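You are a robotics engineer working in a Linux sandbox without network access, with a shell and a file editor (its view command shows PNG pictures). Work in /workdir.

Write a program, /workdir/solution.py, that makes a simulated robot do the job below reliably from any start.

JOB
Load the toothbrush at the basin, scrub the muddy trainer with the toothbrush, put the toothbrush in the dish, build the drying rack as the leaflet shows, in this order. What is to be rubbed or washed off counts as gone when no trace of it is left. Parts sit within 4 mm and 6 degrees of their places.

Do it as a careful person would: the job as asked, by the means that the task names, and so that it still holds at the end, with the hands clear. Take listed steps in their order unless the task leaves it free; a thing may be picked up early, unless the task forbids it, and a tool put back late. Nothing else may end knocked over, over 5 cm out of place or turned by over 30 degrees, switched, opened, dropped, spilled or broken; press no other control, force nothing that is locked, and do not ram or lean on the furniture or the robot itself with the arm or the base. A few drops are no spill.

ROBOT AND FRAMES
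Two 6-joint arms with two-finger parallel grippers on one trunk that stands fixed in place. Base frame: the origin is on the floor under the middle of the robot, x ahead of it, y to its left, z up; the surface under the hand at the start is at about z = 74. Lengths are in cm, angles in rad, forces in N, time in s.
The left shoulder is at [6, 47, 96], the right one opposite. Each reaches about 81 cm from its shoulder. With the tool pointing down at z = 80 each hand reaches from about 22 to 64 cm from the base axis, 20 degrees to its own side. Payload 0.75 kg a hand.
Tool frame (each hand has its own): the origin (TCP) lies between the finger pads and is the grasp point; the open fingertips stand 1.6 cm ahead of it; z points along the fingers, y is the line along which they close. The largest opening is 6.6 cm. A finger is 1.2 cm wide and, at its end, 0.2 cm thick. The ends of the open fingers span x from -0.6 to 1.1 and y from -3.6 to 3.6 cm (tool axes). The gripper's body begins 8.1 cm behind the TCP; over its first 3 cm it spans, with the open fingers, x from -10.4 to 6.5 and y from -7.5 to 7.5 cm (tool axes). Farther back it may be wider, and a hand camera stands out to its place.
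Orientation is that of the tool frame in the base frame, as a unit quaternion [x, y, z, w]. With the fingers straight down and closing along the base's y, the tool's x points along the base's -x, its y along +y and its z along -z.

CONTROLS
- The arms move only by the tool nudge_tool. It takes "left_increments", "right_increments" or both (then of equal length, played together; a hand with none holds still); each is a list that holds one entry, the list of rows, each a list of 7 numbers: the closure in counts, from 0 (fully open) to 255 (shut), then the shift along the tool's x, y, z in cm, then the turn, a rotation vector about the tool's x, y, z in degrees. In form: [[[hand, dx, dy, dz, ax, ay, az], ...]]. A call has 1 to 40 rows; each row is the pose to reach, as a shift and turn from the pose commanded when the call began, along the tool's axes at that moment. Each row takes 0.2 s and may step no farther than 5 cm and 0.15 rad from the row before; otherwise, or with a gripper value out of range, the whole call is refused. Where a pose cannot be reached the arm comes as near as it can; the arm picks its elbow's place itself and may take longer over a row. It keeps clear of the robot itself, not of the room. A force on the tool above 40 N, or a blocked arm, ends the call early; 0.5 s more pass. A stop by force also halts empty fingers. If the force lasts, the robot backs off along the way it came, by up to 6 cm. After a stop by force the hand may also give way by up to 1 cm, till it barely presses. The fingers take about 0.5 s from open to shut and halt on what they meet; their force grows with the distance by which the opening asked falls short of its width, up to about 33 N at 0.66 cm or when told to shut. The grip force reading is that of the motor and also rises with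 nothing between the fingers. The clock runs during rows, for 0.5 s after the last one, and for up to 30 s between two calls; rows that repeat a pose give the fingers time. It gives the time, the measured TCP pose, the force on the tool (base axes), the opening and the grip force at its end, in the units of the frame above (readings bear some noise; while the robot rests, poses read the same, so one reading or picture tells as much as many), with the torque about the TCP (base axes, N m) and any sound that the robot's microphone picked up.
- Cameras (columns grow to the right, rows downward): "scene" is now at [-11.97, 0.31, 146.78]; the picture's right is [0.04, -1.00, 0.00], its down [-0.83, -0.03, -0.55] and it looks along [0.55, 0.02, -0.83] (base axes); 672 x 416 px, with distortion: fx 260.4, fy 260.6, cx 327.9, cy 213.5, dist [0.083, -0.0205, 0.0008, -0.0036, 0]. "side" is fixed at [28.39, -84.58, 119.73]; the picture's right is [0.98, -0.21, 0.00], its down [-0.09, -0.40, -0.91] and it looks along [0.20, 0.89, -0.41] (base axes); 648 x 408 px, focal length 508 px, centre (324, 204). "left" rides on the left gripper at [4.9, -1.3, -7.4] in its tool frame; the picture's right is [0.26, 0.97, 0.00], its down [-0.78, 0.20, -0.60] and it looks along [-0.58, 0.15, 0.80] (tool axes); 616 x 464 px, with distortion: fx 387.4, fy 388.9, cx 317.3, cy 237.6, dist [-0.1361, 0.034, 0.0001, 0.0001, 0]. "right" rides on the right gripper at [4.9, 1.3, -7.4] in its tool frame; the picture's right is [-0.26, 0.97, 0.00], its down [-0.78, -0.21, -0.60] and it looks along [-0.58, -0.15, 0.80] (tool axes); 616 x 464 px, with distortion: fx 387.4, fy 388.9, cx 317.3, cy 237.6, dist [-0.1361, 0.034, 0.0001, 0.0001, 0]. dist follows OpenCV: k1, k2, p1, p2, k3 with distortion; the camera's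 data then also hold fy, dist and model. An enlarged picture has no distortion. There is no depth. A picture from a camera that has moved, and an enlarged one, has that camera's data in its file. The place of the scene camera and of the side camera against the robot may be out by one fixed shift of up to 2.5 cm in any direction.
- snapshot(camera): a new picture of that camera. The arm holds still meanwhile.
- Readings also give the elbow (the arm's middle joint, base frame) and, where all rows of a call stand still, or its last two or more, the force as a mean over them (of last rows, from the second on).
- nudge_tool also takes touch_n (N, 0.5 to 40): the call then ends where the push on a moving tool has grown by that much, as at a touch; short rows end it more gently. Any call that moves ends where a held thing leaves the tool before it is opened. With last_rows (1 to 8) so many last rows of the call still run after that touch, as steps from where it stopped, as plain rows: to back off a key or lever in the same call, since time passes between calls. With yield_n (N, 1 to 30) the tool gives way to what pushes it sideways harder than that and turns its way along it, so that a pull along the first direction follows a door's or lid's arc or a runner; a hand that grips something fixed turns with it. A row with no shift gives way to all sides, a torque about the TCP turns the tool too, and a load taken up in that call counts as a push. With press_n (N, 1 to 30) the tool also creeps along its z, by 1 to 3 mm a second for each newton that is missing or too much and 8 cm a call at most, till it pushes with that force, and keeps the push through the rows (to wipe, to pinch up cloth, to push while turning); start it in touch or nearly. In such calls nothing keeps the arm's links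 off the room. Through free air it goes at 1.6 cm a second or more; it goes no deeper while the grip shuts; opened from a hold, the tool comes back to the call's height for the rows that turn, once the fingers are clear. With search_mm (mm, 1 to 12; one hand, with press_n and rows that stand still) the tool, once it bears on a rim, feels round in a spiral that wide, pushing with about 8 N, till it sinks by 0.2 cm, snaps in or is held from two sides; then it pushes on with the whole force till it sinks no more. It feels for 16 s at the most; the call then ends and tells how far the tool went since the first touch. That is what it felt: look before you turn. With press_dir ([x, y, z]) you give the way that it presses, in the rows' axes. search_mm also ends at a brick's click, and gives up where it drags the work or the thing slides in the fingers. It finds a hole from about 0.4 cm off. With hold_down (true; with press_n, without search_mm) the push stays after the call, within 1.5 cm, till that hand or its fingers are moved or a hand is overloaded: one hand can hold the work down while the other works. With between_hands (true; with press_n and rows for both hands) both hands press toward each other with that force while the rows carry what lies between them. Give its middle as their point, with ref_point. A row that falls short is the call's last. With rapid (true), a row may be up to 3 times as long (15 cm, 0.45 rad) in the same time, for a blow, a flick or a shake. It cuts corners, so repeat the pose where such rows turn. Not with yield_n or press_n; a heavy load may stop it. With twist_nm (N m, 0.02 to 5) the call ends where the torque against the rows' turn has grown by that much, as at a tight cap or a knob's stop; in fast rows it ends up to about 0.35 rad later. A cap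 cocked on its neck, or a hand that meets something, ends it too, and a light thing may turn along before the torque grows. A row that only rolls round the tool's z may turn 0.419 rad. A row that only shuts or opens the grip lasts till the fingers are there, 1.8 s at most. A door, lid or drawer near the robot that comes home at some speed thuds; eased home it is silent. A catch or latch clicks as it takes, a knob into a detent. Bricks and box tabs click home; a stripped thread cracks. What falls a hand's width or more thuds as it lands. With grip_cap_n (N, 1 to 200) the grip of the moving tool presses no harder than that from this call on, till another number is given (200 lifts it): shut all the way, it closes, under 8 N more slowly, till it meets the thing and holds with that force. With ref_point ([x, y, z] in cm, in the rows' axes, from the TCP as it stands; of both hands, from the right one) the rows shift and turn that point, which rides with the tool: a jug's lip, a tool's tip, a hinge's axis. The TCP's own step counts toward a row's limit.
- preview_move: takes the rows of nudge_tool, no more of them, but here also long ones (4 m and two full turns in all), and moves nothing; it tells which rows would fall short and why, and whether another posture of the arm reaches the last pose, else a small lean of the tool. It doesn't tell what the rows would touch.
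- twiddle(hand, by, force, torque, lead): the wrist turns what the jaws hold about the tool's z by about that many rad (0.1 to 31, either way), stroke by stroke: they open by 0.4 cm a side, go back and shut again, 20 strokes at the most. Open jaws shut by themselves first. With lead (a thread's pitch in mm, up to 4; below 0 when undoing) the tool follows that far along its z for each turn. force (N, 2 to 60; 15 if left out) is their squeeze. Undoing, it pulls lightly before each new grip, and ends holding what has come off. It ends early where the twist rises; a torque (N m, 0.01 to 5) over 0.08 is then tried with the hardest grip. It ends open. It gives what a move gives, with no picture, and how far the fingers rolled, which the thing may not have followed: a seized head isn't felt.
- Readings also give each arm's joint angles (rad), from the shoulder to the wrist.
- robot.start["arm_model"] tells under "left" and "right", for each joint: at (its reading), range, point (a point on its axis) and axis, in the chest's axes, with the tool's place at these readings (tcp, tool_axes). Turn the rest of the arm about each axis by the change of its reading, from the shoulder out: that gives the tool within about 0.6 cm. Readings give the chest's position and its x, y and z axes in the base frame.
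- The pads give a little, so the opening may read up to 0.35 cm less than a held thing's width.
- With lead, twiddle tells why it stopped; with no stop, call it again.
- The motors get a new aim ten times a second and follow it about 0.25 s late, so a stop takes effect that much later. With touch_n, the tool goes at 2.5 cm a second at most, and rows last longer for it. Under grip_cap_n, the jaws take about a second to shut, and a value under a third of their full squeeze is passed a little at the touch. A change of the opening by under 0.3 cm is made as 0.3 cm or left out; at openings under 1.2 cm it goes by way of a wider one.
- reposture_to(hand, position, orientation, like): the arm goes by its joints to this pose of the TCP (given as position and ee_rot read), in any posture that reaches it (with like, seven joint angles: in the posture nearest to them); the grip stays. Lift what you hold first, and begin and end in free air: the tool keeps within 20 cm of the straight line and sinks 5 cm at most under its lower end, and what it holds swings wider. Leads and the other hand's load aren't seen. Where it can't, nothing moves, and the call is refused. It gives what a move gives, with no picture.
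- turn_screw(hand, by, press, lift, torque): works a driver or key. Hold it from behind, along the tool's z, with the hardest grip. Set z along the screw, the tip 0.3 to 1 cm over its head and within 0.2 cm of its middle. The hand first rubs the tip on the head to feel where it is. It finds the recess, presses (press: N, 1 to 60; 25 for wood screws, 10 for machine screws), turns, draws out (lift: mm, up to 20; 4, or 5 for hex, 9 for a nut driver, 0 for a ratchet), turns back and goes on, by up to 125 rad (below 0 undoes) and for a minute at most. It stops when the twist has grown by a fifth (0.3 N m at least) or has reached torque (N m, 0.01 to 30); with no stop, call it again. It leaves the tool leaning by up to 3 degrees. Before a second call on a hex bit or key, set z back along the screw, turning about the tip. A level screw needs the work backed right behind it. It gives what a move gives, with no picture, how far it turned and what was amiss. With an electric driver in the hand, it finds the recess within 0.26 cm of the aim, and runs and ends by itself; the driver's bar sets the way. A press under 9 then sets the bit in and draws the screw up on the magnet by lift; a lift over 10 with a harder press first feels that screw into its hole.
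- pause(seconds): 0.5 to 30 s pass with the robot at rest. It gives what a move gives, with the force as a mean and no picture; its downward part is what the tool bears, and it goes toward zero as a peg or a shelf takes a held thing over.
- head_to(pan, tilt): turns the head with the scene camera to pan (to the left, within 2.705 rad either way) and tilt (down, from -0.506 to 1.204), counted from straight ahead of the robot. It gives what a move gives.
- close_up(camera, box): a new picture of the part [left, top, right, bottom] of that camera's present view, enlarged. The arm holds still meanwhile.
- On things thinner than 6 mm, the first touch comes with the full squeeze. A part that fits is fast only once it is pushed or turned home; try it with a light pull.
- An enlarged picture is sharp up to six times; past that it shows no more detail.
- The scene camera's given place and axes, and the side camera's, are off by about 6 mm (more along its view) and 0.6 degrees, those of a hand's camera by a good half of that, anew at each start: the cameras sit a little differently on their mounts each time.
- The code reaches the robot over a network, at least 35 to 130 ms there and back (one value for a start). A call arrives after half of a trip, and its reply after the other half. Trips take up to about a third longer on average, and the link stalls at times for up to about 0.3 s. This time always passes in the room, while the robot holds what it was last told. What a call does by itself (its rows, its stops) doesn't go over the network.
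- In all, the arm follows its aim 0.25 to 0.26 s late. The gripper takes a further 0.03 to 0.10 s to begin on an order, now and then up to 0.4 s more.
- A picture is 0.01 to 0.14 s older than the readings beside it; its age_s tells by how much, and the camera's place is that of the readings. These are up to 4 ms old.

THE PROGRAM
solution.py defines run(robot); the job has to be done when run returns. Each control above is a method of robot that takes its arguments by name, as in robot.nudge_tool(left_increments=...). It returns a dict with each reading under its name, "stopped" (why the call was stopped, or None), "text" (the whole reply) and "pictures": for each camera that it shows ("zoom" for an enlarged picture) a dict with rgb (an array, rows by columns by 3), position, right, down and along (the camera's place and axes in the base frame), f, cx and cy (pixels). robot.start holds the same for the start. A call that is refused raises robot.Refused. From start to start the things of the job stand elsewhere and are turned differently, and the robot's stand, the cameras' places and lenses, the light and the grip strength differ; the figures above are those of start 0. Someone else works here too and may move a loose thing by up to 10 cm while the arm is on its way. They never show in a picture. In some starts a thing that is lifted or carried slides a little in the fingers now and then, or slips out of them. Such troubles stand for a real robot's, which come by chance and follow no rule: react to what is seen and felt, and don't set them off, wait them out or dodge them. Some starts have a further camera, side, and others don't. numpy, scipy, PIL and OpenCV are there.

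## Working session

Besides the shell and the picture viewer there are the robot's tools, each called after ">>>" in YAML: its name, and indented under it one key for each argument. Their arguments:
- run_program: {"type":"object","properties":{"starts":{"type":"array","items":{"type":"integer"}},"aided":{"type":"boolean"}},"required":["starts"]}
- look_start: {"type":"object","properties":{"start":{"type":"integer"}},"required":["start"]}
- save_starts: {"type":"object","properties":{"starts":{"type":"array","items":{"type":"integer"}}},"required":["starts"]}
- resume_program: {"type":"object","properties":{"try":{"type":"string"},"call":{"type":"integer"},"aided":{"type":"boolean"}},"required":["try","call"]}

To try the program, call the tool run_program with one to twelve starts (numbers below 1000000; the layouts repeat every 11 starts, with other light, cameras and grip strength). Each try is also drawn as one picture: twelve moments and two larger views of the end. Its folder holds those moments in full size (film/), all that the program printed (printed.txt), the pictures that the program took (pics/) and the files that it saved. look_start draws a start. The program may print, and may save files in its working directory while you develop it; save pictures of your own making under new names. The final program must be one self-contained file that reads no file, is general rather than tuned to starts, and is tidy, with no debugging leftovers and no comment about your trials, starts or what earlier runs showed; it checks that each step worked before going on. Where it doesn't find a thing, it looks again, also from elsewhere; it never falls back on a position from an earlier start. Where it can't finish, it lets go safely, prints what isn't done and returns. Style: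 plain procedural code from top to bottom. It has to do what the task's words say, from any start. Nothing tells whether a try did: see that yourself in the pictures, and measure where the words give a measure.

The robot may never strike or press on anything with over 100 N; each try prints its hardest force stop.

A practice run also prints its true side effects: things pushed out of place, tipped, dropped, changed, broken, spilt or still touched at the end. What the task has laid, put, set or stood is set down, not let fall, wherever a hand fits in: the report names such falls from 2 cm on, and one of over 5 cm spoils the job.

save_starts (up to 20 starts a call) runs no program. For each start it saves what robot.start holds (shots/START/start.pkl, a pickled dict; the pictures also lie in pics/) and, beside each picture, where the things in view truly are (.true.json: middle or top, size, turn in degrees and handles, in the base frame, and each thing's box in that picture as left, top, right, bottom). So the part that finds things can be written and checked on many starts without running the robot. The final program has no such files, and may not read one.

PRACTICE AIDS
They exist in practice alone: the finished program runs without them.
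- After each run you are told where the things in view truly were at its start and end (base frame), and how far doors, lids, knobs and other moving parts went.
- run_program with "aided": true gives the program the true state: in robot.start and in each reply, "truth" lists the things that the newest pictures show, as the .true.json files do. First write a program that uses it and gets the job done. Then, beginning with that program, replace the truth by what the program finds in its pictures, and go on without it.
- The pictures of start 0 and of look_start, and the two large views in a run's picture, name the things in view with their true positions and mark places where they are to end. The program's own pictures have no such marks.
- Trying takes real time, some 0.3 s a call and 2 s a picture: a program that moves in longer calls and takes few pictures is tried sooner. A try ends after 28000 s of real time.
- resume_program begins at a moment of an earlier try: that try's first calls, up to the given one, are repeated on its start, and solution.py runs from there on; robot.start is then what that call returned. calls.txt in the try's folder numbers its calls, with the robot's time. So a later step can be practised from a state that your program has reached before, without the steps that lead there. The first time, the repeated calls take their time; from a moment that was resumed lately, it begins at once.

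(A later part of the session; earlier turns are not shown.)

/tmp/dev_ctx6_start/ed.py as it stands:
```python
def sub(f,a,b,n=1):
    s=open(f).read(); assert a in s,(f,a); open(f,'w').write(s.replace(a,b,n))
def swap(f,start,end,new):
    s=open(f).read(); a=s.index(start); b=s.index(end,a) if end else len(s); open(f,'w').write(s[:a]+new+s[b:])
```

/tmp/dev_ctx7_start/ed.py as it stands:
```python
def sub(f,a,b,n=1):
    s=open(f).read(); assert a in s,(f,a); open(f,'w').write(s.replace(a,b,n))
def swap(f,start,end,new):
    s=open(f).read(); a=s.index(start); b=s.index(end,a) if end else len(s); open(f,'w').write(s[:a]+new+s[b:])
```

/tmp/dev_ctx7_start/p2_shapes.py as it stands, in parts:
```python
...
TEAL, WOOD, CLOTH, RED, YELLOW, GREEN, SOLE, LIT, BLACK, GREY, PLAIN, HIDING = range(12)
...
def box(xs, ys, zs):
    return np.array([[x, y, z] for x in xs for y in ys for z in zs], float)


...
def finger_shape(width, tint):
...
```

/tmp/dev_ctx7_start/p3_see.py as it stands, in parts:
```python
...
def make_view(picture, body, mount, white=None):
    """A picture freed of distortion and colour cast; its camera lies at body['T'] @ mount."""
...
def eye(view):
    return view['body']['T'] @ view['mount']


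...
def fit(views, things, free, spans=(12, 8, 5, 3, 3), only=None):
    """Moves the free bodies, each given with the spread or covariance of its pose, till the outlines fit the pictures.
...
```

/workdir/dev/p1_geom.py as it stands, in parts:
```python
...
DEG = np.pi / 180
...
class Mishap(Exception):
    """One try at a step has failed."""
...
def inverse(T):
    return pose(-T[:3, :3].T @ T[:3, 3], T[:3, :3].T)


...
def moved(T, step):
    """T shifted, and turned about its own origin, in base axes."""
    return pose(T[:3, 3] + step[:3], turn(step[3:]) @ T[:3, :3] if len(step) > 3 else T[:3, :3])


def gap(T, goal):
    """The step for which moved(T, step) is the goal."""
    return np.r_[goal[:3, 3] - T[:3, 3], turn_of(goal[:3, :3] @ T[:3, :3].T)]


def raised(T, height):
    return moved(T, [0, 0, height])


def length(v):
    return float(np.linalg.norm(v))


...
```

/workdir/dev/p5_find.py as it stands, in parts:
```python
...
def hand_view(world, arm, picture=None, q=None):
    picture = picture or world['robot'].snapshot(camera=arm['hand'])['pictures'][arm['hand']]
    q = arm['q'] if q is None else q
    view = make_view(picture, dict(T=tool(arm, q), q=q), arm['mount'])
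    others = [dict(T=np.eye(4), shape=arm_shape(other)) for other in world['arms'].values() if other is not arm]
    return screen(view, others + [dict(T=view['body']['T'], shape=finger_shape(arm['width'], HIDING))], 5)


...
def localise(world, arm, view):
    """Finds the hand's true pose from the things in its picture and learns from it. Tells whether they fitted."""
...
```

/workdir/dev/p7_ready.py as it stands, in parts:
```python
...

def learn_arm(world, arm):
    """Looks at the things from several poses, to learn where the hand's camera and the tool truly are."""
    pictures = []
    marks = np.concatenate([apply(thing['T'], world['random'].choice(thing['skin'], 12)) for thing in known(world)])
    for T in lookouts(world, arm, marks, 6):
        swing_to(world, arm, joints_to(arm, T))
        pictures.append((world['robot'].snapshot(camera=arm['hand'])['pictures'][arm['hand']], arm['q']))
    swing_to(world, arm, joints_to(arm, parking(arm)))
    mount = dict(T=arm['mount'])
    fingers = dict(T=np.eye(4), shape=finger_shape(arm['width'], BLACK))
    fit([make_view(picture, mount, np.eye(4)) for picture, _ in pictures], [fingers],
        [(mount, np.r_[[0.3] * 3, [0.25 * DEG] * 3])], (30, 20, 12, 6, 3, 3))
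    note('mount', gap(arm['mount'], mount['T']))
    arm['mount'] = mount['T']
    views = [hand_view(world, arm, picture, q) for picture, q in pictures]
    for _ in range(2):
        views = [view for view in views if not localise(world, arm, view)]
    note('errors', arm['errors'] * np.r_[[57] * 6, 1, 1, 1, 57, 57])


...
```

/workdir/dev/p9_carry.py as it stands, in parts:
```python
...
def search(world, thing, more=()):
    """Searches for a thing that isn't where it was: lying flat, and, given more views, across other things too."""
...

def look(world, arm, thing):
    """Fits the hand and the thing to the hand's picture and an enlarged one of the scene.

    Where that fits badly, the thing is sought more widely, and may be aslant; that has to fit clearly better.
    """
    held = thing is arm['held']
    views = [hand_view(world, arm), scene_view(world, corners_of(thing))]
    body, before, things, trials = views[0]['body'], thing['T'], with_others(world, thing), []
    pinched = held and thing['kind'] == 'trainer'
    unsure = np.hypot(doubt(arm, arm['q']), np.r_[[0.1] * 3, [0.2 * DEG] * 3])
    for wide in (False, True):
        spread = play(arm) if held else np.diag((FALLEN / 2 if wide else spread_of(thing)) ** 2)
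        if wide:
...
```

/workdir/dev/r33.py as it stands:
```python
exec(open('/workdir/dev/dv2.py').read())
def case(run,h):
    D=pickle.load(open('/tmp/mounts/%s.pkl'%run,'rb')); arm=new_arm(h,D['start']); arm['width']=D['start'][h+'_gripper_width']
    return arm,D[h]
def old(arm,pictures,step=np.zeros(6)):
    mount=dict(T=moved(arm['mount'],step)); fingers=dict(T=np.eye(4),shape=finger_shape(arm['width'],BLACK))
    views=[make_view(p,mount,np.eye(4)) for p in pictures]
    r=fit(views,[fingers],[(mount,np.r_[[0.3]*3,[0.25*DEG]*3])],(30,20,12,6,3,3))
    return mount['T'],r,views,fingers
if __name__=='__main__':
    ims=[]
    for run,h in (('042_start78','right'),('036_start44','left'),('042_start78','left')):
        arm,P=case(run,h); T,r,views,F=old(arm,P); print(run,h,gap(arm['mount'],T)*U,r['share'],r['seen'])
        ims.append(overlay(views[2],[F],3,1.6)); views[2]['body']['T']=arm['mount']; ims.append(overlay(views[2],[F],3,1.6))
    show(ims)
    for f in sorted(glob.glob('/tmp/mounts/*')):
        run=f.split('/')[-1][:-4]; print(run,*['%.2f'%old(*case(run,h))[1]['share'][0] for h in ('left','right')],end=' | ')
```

View /workdir/m.png

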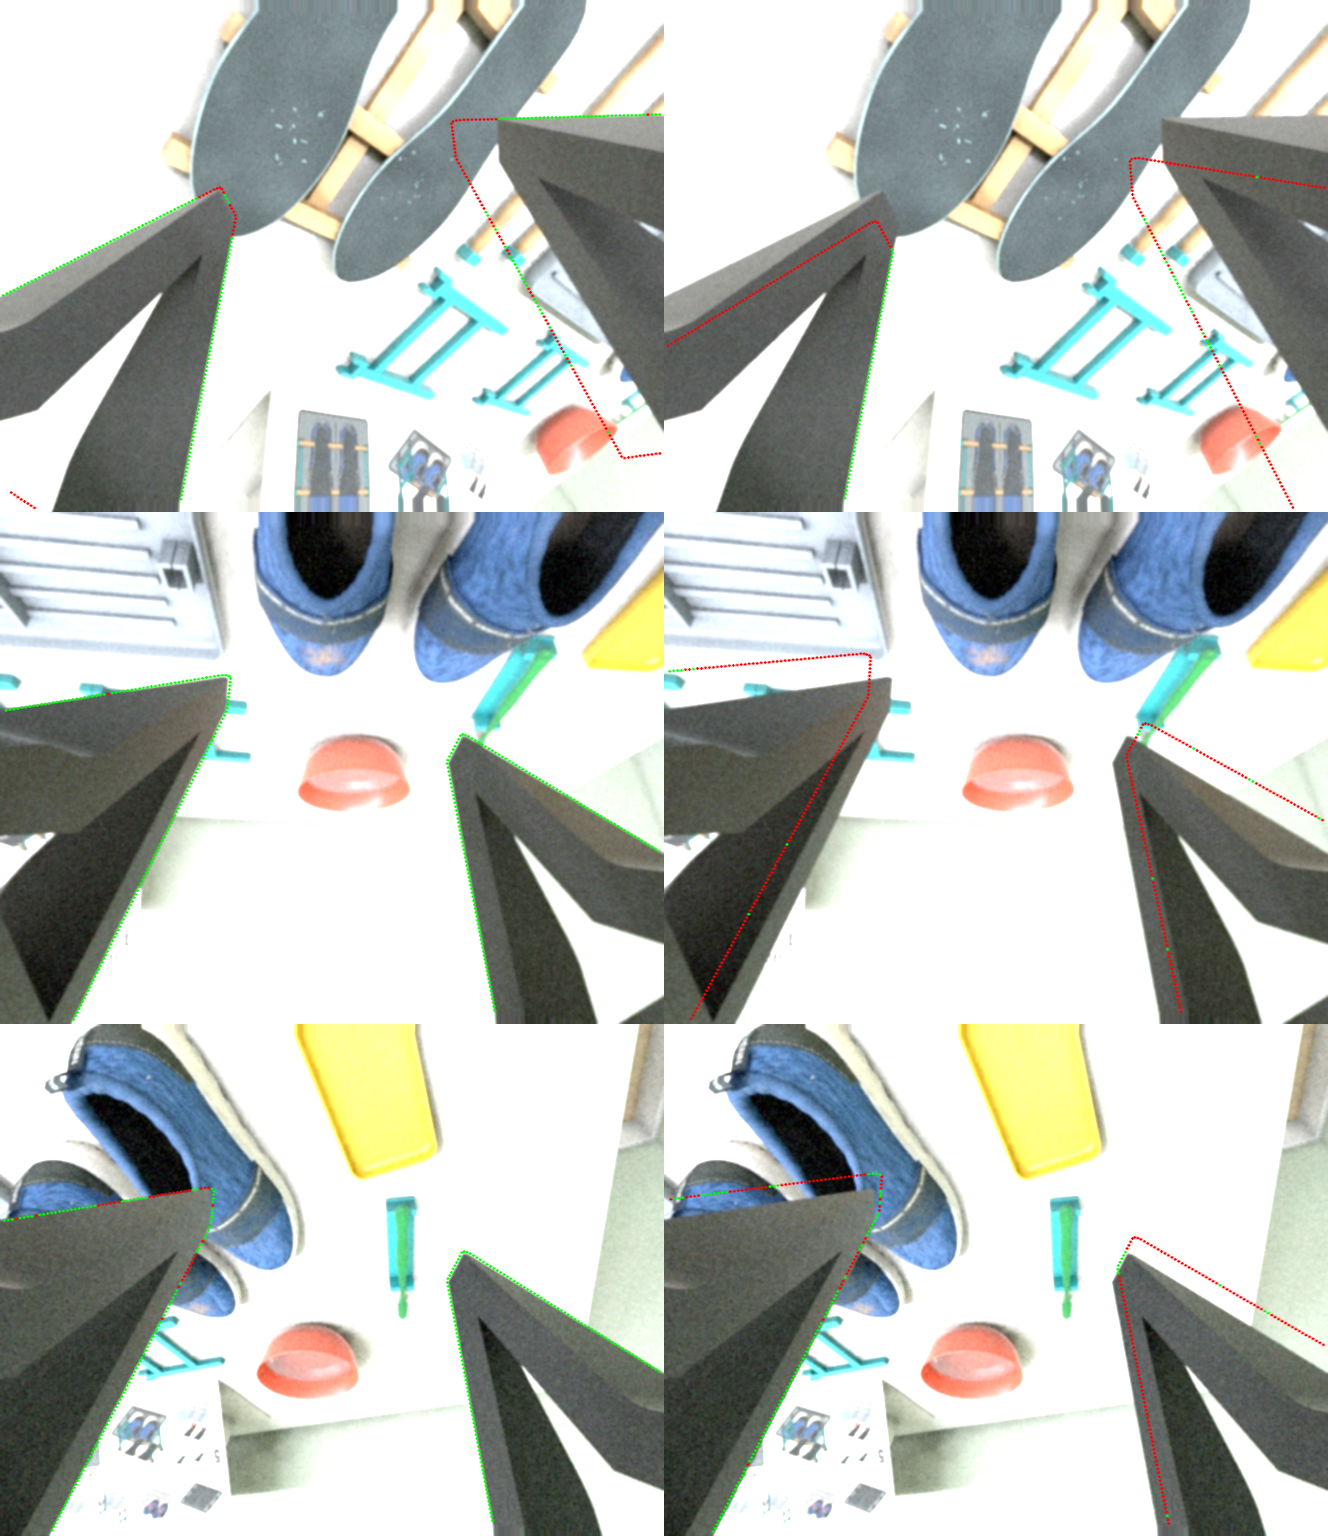

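```bash
cd /workdir/dev; python3 - <<'EOF'
from ed import *
sub('p7_ready.py','''def learn_arm(world, arm):
''','''def learn_mount(arm, pictures):
    """Fits the camera's place on the gripper to the fingers in its pictures, from one guess after another.

    Tells whether one has fitted.
    """
    fingers, mount = dict(T=np.eye(4), shape=finger_shape(arm['width'], BLACK)), {}
    views = [make_view(picture, mount, np.eye(4)) for picture in pictures]
    for shift in sorted(box(*[(0, -0.7, 0.7)] * 3), key=length):
        mount['T'] = moved(arm['mount'], shift)
        result = fit(views, [fingers], [(mount, np.r_[[0.3] * 3, [0.25 * DEG] * 3])], (30, 20, 12, 6, 3, 3))
        note('mount', gap(arm['mount'], mount['T']), result['share'][0])
        if result['share'][0] > 0.8:
            arm['mount'] = mount['T']
            return True
    return False


def learn_arm(world, arm):
''')
swap('p7_ready.py',"    mount = dict(T=arm['mount'])\n","    note('errors'",'''    if not learn_mount(arm, [picture for picture, _ in pictures]):
        return
    views = [hand_view(world, arm, picture, q) for picture, q in pictures]
    for _ in range(2):
        views = [view for view in views if not localise(world, arm, view)]
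''')
EOF
sed -n '/^def learn_arm/,/^def get_ready/p' p7_ready.py
cat > r34.py <<'EOF'
__n=__name__; __name__='x'
exec(open('/workdir/dev/r33.py').read())
N=[]
def note(*a): N.append(a[-1])
R=np.random.default_rng(int(sys.argv[1])); runs=[f.split('/')[-1][:-4] for f in sorted(glob.glob('/tmp/mounts/*'))]
if sys.argv[1]=='0':
    arm,P=case('042_start78','right'); T0=arm['mount']; print(learn_mount(arm,P),gap(T0,arm['mount'])*U,np.round(N,2))
t0=time.time(); E=[]
for run in runs[int(sys.argv[1])::2]:
    for h in ('left','right'):
        arm,P=case(run,h); learn_mount(arm,P); truth=arm['mount']
        for k in range(3):
            step=np.r_[truth[:3,:3]@(R.normal(size=3)*(.45,.45,.9)),np.zeros(3)]
            arm['mount']=moved(truth,step); del N[:]; ok=learn_mount(arm,P); e=length(gap(arm['mount']@inverse(truth),np.eye(4))[:3]); E.append((e,len(N),ok))
            if not ok or e>0.12 or len(N)>3: print(run,h,step[:3],ok,'tcp err %.2f'%e,np.round(N,2),flush=True)
E=np.array(E); print(len(E),'ok',E[:,2].mean(),'restarts',(E[:,1]>1).mean(),'err',np.percentile(E[:,0],[50,90,99,100]),time.time()-t0)
EOF
(python3 r34.py 0 > /tmp/a.txt 2>&1 &); python3 r34.py 1 > /tmp/b.txt 2>&1; sleep 25; cat /tmp/a.txt /tmp/b.txt
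```

```text
def learn_arm(world, arm):
    """Looks at the things from several poses, to learn where the hand's camera and the tool truly are."""
    pictures = []
    marks = np.concatenate([apply(thing['T'], world['random'].choice(thing['skin'], 12)) for thing in known(world)])
    for T in lookouts(world, arm, marks, 6):
        swing_to(world, arm, joints_to(arm, T))
        pictures.append((world['robot'].snapshot(camera=arm['hand'])['pictures'][arm['hand']], arm['q']))
    swing_to(world, arm, joints_to(arm, parking(arm)))
    if not learn_mount(arm, [picture for picture, _ in pictures]):
        return
    views = [hand_view(world, arm, picture, q) for picture, q in pictures]
    for _ in range(2):
        views = [view for view in views if not localise(world, arm, view)]
    note('errors', arm['errors'] * np.r_[[57] * 6, 1, 1, 1, 57, 57])


def get_ready(world):
True [-0.93 -0.62  0.23  0.31  0.23 -0.08] [0.63 0.61 0.57 0.94]
036_start42 right [-1.48 -0.55  1.03] True tcp err 0.14 [0.81]
038_start50 left [-0.1  -1.02 -0.52] True tcp err 0.00 [0.61 0.62 0.63 0.47 0.94]
038_start52 right [-1.21  0.17  0.46] True tcp err 0.27 [0.82]
038_start58 right [ 0.56  0.91 -0.08] True tcp err 0.00 [0.56 0.61 0.55 0.93]
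039_start63 left [ 1.42  1.04 -1.45] True tcp err 0.01 [0.28 0.39 0.28 0.88]
039_start65 left [ 1.17 -0.91 -0.97] True tcp err 0.01 [0.49 0.59 0.25 0.33 0.88]
039_start65 left [ 1.56 -0.87  0.  ] True tcp err 0.01 [0.36 0.49 0.38 0.34 0.57 0.43 0.36 0.33 0.31 0.88]
039_start71 right [ 0.37 -1.66 -0.09] True tcp err 0.00 [0.49 0.41 0.47 0.27 0.96]
042_start77 right [ 0.35  1.04 -0.53] True tcp err 0.00 [0.62 0.56 0.53 0.92]
042_start77 right [ 0.03  0.7  -0.25] True tcp err 0.00 [0.67 0.66 0.67 0.92]
042_start83 right [ 1.49  0.92 -2.08] True tcp err 0.02 [0.47 0.47 0.42 0.91]
138 ok 1.0 restarts 0.11594202898550725 err [0.   0.01 0.11 0.27] 24.613912105560303
036_start41 left [ 0.43 -1.38  0.37] True tcp err 0.00 [0.49 0.48 0.33 0.3  0.89]
036_start41 right [0.34 1.08 0.03] True tcp err 0.00 [0.54 0.62 0.49 0.94]
038_start51 right [ 1.62  1.15 -1.38] True tcp err 0.01 [0.42 0.49 0.46 0.53 0.46 0.53 0.39 0.67 0.45 0.47 0.28 0.53 0.53 0.94]
039_start68 right [ 1.07  0.58 -0.28] True tcp err 0.00 [0.55 0.72 0.56 0.94]
042_start84 right [ 1.38  0.93 -1.39] True tcp err 0.01 [0.44 0.52 0.37 0.95]
138 ok 1.0 restarts 0.057971014492753624 err [0.   0.01 0.01 0.02] 23.690449714660645
```

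```bash
cd /workdir/dev; python3 - <<'EOF'
from ed import *
swap('p7_ready.py',"    fingers, mount = dict(T=np.eye(4)","def learn_arm",'''    fingers, mount, trials = dict(T=np.eye(4), shape=finger_shape(arm['width'], BLACK)), {}, []
    views = [make_view(picture, mount, np.eye(4)) for picture in pictures]
    for shift in sorted(box(*[(0, -0.7, 0.7)] * 3), key=length):
        mount['T'] = moved(arm['mount'], shift)
        share = fit(views, [fingers], [(mount, np.r_[[0.3] * 3, [0.25 * DEG] * 3])], (30, 20, 12, 6, 3, 3))['share'][0]
        note('mount', gap(arm['mount'], mount['T']), share)
        trials.append((share, mount['T']))
        if share > 0.86:
            break
    share, T = max(trials, key=lambda trial: trial[0])
    if share > 0.75:
        arm['mount'] = T
    return share > 0.75


''')
sub('p9_carry.py','''    look(world, arm, thing)
    goal = raised(thing['T'] @ grasp['G'], -grasp['sink'])
''','''    look(world, arm, thing)
    if length(gap(goal, thing['T'] @ grasp['G'])[:3]) > 1.2:
        raise Mishap('the %s has been moved' % thing['name'])
    goal = raised(thing['T'] @ grasp['G'], -grasp['sink'])
''')
EOF
(python3 r34.py 0 > /tmp/a.txt 2>&1 &); python3 r34.py 1 > /tmp/b.txt 2>&1; sleep 10; tail -n 1 /tmp/a.txt /tmp/b.txt
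python3 - <<'EOF'
import glob,re,numpy as np
# how far the look before a pick has shifted things
for f in sorted(glob.glob('/workdir/runs/0[34]*/notes.txt')):
    L=open(f).read().splitlines()
    for i,l in enumerate(L):
        if ' at grasp' in l:
            j=i-1
            while ' look ' not in L[j]: j-=1
            m=re.search(r'look (.*?) hand \[(.*?)\] thing \[(.*?)\]',L[j]); v=np.array(m[3].split(),float)
            if np.linalg.norm(v[:3])>0.6: print(f.split('/')[3],m[1],v,'->',' '.join(x[5:60] for x in L[i+1:i+2]))
EOF
```

```text
==> /tmp/a.txt <==
138 ok 1.0 restarts 0.13043478260869565 err [0.   0.01 0.02 0.02] 25.038353204727173

==> /tmp/b.txt <==
138 ok 1.0 restarts 0.057971014492753624 err [0.   0.01 0.01 0.02] 22.864978790283203
036_start46 frame1 [ 3.66 -6.41  0.17  0.46  0.21 -0.05] -> width 1.38 [-0.12 -0.09 -0.01 -0.05  0.16 -0.07]
038_start58 right trainer [ 4.59  0.73 -1.24  1.37 32.15 13.13] -> width 0.34 [-0.    0.1  -0.1   0.3  -0.18  0.01]
042_start78 frame1 [-0.02 -0.98 -0.    0.   -0.   -0.05] -> width 0.00 [-0.02  0.11  0.01 -0.03  0.12  0.28]
042_start78 frame1 [ 0.08  0.87  0.    0.    0.   -0.31] -> width 0.00 [ 0.1   0.06  0.13  0.18 -0.03  0.01]
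042_start78 frame1 [-0.96  0.55  0.34  1.97  5.69  1.73] -> width 0.00 [-0.1  -0.11 -0.12  0.02  0.19 -0.2 ]
042_start78 frame1 [-0.73  0.34  0.2   2.08  5.23  1.53] -> width 0.00 [-0.14 -0.05  0.    0.06  0.09  0.11]
042_start81 frame1 [-1.56 -5.86  0.2   0.07 -0.66 -0.1 ] -> MISHAP the fingers don't get round the frame1 
```

```bash
cd /workdir/dev; grep -n -B6 -A28 "right trainer has slipped" ../runs/038_start58/notes.txt | cut -c1-200
```

```text
84- 357 move right trainer -0.00
85- 357 left [-5.19 -2.29  7.62] [-0.01 -0.33 -0.95] [43.04 -1.08 74.86] [0. 0. 0. 0. 0. 0.]
86- 362 look right trainer hand [-0.03 -0.02 -0.02  0.16 -0.25 -0.07] thing [ 0.04  0.01  0.   -0.    0.    0.15] 0.79 1516 #176 err [-0.12 -0.02 -0.1 ] yaw 5.9/6.0 tilt 0.0/1
87- 363 look right trainer hand [-0.03 -0.02  0.    0.19 -0.22 -0.04] thing [ 4.59  0.73 -1.24  1.37 32.15 13.13] 0.29 1007 #176 err [ 7.25  0.92 -2.15] yaw 21.8/6.0 tilt 32.1/1
88- 367 at grasp [-0.03 -0.03  0.01 -0.02 -0.04  0.14]
89- 369 width 0.34 [-0.    0.1  -0.1   0.3  -0.18  0.01]
90: 374 MISHAP the right trainer has slipped out of the fingers 
91- 378 measure tray [ 0. -0. -0.  0.  0.  0.] 1.00 9471 #187
92- 379 measure left trainer [ 0.    0.01  0.    0.   -0.    0.01] 0.99 1005 #188 err [-0.03 -0.03  0.  ] yaw -0.7/-1.0 tilt 0.0/0
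93- 379 measure right trainer [ 0.2  -0.74 -0.    0.    0.    0.2 ] 0.25 1088 #189 err [ 2.48  0.65 -0.  ] yaw 6.1/3.0 tilt 0.0/0
94- 382 search right trainer True 0.58 [45.75 26.25 74.  ]
95- 384 measure right trainer [-0.86 -0.47 -0.   -0.   -0.   -1.92] 0.97 1087 #191 err [ 0.08 -0.04 -0.  ] yaw 3.1/3.0 tilt 0.0/0
96- 384 == right trainer off by 26.94 False [ 1.85 26.86 -0.86 -0.   -0.    3.  ]
97- 384 move right trainer -0.00
98- 384 left [-5.19 -2.29  7.62] [-0.01 -0.33 -0.95] [43.04 -1.08 74.86] [0. 0. 0. 0. 0. 0.]
99- 388 look right trainer hand [-0.02 -0.05 -0.01  0.06 -0.19  0.06] thing [-0.01  0.    0.   -0.    0.   -0.03] 0.97 1587 #194 err [ 0.07 -0.03 -0.  ] yaw 3.1/3.0 tilt 0.0/0
100- 392 at grasp [-0.1   0.   -0.04  0.04  0.05 -0.03]
101- 393 width 0.34 [-0.16  0.12 -0.2   0.25  0.23 -0.18]
102- 405 look right trainer hand [-0.02 -0.03  0.09 -0.04 -0.03  0.11] thing [0. 0. 0. 0. 0. 0.] 0.43 476 #203 err [ 0.2  -0.11 -0.15] yaw -0.0/0.0 tilt 0.2/1
103- 420 down [ 0.19 -0.1  -0.05 -0.01 -0.06  0.1 ] 0.00
104- 429 measure tray [ 0.    0.   -0.    0.    0.    0.01] 0.75 9471 #219
105- 430 measure left trainer [ 0. -0.  0.  0. -0. -0.] 0.99 1005 #220 err [-0.04 -0.04  0.  ] yaw -0.7/-1.0 tilt 0.0/0
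106- 431 measure right trainer [-0.21  0.05  0.    0.   -0.   -0.04] 0.96 1172 #221 err [ 0.22 -0.05 -0.04] yaw 0.0/0.0 tilt 0.0/0
107- 431 == right trainer off by 0.22 False [-0.21  0.05  0.   -0.   -0.   -0.06]
108- 431 saved w4 after call 221
109- 433 measure tray [ 0.  0. -0.  0.  0.  0.] 0.99 6302 #223
110- 433 == left trainer off by 30.70 False [-2.75 30.56 -0.86 -0.   -0.   -0.82]
111- 433 move left trainer -0.00
112- 433 left [-5.19  2.29  7.62] [-0.01  0.33 -0.95] [43.03 10.12 74.86] [0. 0. 0. 0. 0. 0.]
113- 437 look left trainer hand [ 0.04  0.07  0.04  0.17 -0.09  0.01] thing [-0.   -0.01  0.   -0.    0.   -0.03] 0.96 1162 #226 err [-0.04 -0.04  0.  ] yaw -0.7/-1.0 tilt 0.0/0
114- 439 at grasp [ 0.05 -0.    0.1  -0.13  0.01 -0.14]
115- 441 width 0.34 [ 0.13 -0.14  0.19 -0.2  -0.29 -0.24]
116- 451 look left trainer hand [ 0.02  0.04  0.04 -0.13 -0.04 -0.07] thing [0. 0. 0. 0. 0. 0.] 0.22 486 #233 err [ 0.21 -0.11  0.49] yaw -0.2/1.0 tilt 0.2/4
117- 466 down [-0.08  0.06 -0.04  0.09  0.11  0.05] 0.00
118- 473 measure tray [ 0.02 -0.01 -0.    0.    0.   -0.03] 0.61 6334 #248
```

```bash
cd /workdir/dev; grep -h " search " ../runs/03[6-9]*/notes.txt ../runs/042*/notes.txt | awk '{print $3,$4}' | sed 's/ True//; s/ False//' | sort | uniq -c; python3 - <<'EOF'
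import glob,re,numpy as np,collections
S=collections.defaultdict(list)
for f in sorted(glob.glob('/workdir/runs/03[89]*/notes.txt')+glob.glob('/workdir/runs/042*/notes.txt')):
    for m in re.finditer(r'measure (.*?) \[.*?\] ([\d.]+) (\d+)',open(f).read()):
        S[re.sub(r'\d|left |right ','',m[1])].append(float(m[2]))
for k,v in S.items(): print(k,len(v),np.percentile(v,[0,1,5,25,50]).round(2))
EOF
sed -n '/^def review/,/^def at_hand/p' p9_carry.py
```

```text
      2 frame1
      2 frame2
      1 left trainer
      2 rail1
      9 right trainer
tray 840 [0.6  0.62 0.65 0.91 0.95]
toothbrush 107 [0.91 0.91 0.93 0.95 0.96]
dish 68 [0.92 0.94 0.96 0.97 0.98]
trainer 582 [0.05 0.63 0.67 0.89 0.93]
frame 313 [0.02 0.11 0.64 0.8  0.87]
rail 269 [0.04 0.65 0.66 0.75 0.81]
insole 98 [0.82 0.83 0.84 0.99 1.  ]
basin 7 [0.79 0.79 0.8  0.81 0.82]
def review(world):
    """With the arms parked, measures anew the tray and whatever looks other than before. Searches for what has gone."""
    view, things = scene_view(world), placed(world)
    change = np.abs(cv2.GaussianBlur(view['image'] - world['view']['image'], (0, 0), 1)).max(-1) * view['valid']
    owners = paint(view, things)[0] // len(TINTS)
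    world['view'] = view
    changed = [thing for number, thing in enumerate(things)
               if thing['lost'] or thing['kind'] == 'tray' or (change[owners == number] > 0.08).sum() > 8]
    for thing in changed:
        thing['lost'] = not measure(world, thing, spread_of(thing))
    for thing in changed:
        if thing['lost']:
            search(world, thing)


def at_hand(world, name):
```

```bash
cd /workdir/dev; ls; wc -l p*.py; grep -n "def review" -A48 p9_carry.py
```

```text
an_move.py
armfit.py
armfit2.py
armfit3.py
ba1.py
ba2.py
build.sh
calls.py
cam.py
colstat.py
crops.py
crops2.py
d_aid.py
dv.py
dv2.py
ed.py
errs.pkl
final.py
fing.py
fric.py
kin.py
lay.py
lays.pkl
leaf.py
leaf_rect.png
leafchk.py
look_163.jpg
look_164.jpg
look_165.jpg
look_166.jpg
mix.py
moves.py
mudmap.py
n.sh
p1_geom.py
p2_shapes.py
p3_see.py
p4_arm.py
p5_find.py
p6_plan.py
p7_ready.py
p8_grasp.py
p9_carry.py
pa_wash.py
pb_job.py
r1.py
r10.py
r11.py
r12.py
r13.py
r14.py
r15.py
r16.py
r17.py
r18.py
r19.py
r2.py
r20.py
r21.py
r22.py
r23.py
r24.py
r25.py
r26.py
r27.py
r28.py
r29.py
r3.py
r30.py
r31.py
r32.py
r33.py
r34.py
r4.py
r5.py
r6.py
r7.py
r8.py
r9.py
redump.py
replay.py
res.sh
rests.py
score.py
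scrubs.sh
shapes_dev.py
sim.py
t_dev.py
t_hooks.py
t_look.py
t_move.py
t_plan.py
t_plan2.py
t_ready.py
t_spot.py
theta.pkl
v1.py
  128 p1_geom.py
  143 p2_shapes.py
  201 p3_see.py
  177 p4_arm.py
  309 p5_find.py
  159 p6_plan.py
  105 p7_ready.py
  165 p8_grasp.py
  281 p9_carry.py
  175 pa_wash.py
  144 pb_job.py
 1987 total
90:def review(world):
91-    """With the arms parked, measures anew the tray and whatever looks other than before. Searches for what has gone."""
92-    view, things = scene_view(world), placed(world)
93-    change = np.abs(cv2.GaussianBlur(view['image'] - world['view']['image'], (0, 0), 1)).max(-1) * view['valid']
94-    owners = paint(view, things)[0] // len(TINTS)
95-    world['view'] = view
96-    changed = [thing for number, thing in enumerate(things)
97-               if thing['lost'] or thing['kind'] == 'tray' or (change[owners == number] > 0.08).sum() > 8]
98-    for thing in changed:
99-        thing['lost'] = not measure(world, thing, spread_of(thing))
100-    for thing in changed:
101-        if thing['lost']:
102-            search(world, thing)
103-
104-
105-def at_hand(world, name):
106-    """The thing of that name; if it is lost, it is first searched for from elsewhere."""
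107-    thing = world['things'][name]
108-    if thing['lost']:
109-        thing['searches'] += 1
110-        more = look_around(world, surroundings(thing, 12 * thing['searches']))
111-        thing['lost'] = thing['T'] is None or not measure(world, thing, spread_of(thing), more)
112-        if thing['lost']:
113-            search(world, thing, more)
114-    if thing['lost']:
115-        raise Mishap('the %s is not found' % name)
116-    return thing
117-
118-
119-# ---------------------------------------------------------------- taking and leaving
120-
121-# How far a thing may shift in the fingers (cm) and turn there (degrees), in its own axes.
122-IN_HAND = dict(brush=(.25, .1, .25, .5, 9, 2), rail=(.25, .25, .25, 7, .5, 7), frame=(.25, .25, .25, 7, 7, 7),
123-               insole=(.25, .2, .25, 4, 7, 3), trainer=(0, 0, 0, 0, 0, 0))
124-SQUEEZE = dict(insole=8)
125-
126-
127-def play(arm):
128-    """The covariance of the held thing's pose."""
129-    T, spread = arm['held']['T'], IN_HAND[arm['held']['kind']] * np.r_[[1] * 3, [DEG] * 3]
130-    A = np.kron(np.eye(2), T[:3, :3])
131-    A[:3, 3:] = np.cross(T[:3, :3].T, T[:3, 3] - tool(arm)[:3, 3]).T
132-    return A @ np.diag(spread ** 2) @ A.T
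133-
134-
135-def look(world, arm, thing):
136-    """Fits the hand and the thing to the hand's picture and an enlarged one of the scene.
137-
138-    Where that fits badly, the thing is sought more widely, and may be aslant; that has to fit clearly better.
```

```bash
cd /workdir/dev; cat res.sh; cat final.py; cat ed.py
```

```text
#!/bin/bash
# res.sh run world [stop] [hook]   or res.sh  (no resume)
cd /workdir/dev
if [ -z "$1" ]; then R=None; else R="('$1', '$2')"; fi
sed -i "s/^RESUME = .*/RESUME = $R/; s/^STOP = .*/STOP = ${3:-None}/; s/^HOOK = .*/HOOK = '$4'/" t_dev.py
./build.sh d_aid.py t_dev.py t_hooks.py; [ -n "$1" ] && grep "saved $2 " ../runs/$1/notes.txt
"""builds the tidy single file"""
import glob, re, ast, sys
src = ''.join(open(f).read() for f in sorted(glob.glob('/workdir/dev/p[0-9a-z]_*.py')))
keep = []
for line in src.splitlines():
    s = line.strip()
    if s.startswith(('note(', 'save_world(', 'robot = Spy(')) or 'robot.dump()' in s: continue
    keep.append(line)
out = '\n'.join(keep) + '\n'
tree = ast.parse(out)
open('/workdir/solution.py', 'w').write(out)
names = [n.id for n in ast.walk(tree) if isinstance(n, ast.Name) and isinstance(n.ctx, ast.Load)]
for n in tree.body:
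    if isinstance(n, (ast.FunctionDef, ast.ClassDef)) and n.name not in names and n.name != 'run': print('unused', n.name)
    if isinstance(n, ast.Assign):
        for t in ast.walk(n):
            if isinstance(t, ast.Name) and isinstance(t.ctx, ast.Store) and t.id not in names: print('unused', t.id)
    if isinstance(n, ast.FunctionDef):
        loads = {t.id for t in ast.walk(n) if isinstance(t, ast.Name) and isinstance(t.ctx, ast.Load)}
        stores = {t.id for t in ast.walk(n) if isinstance(t, ast.Name) and isinstance(t.ctx, ast.Store)} | {a.arg for a in n.args.args}
        for v in stores - loads - {'_'}: print('unused local', n.name, v)
for k, line in enumerate(keep):
    if len(line) > 125: print('long', k + 1, len(line))
print(len(keep), 'lines')
def sub(f,a,b,n=1):
    s=open(f).read(); assert a in s,(f,a); open(f,'w').write(s.replace(a,b,n))
def swap(f,start,end,new):
    s=open(f).read(); a=s.index(start); b=s.index(end,a) if end else len(s); open(f,'w').write(s[:a]+new+s[b:])
```

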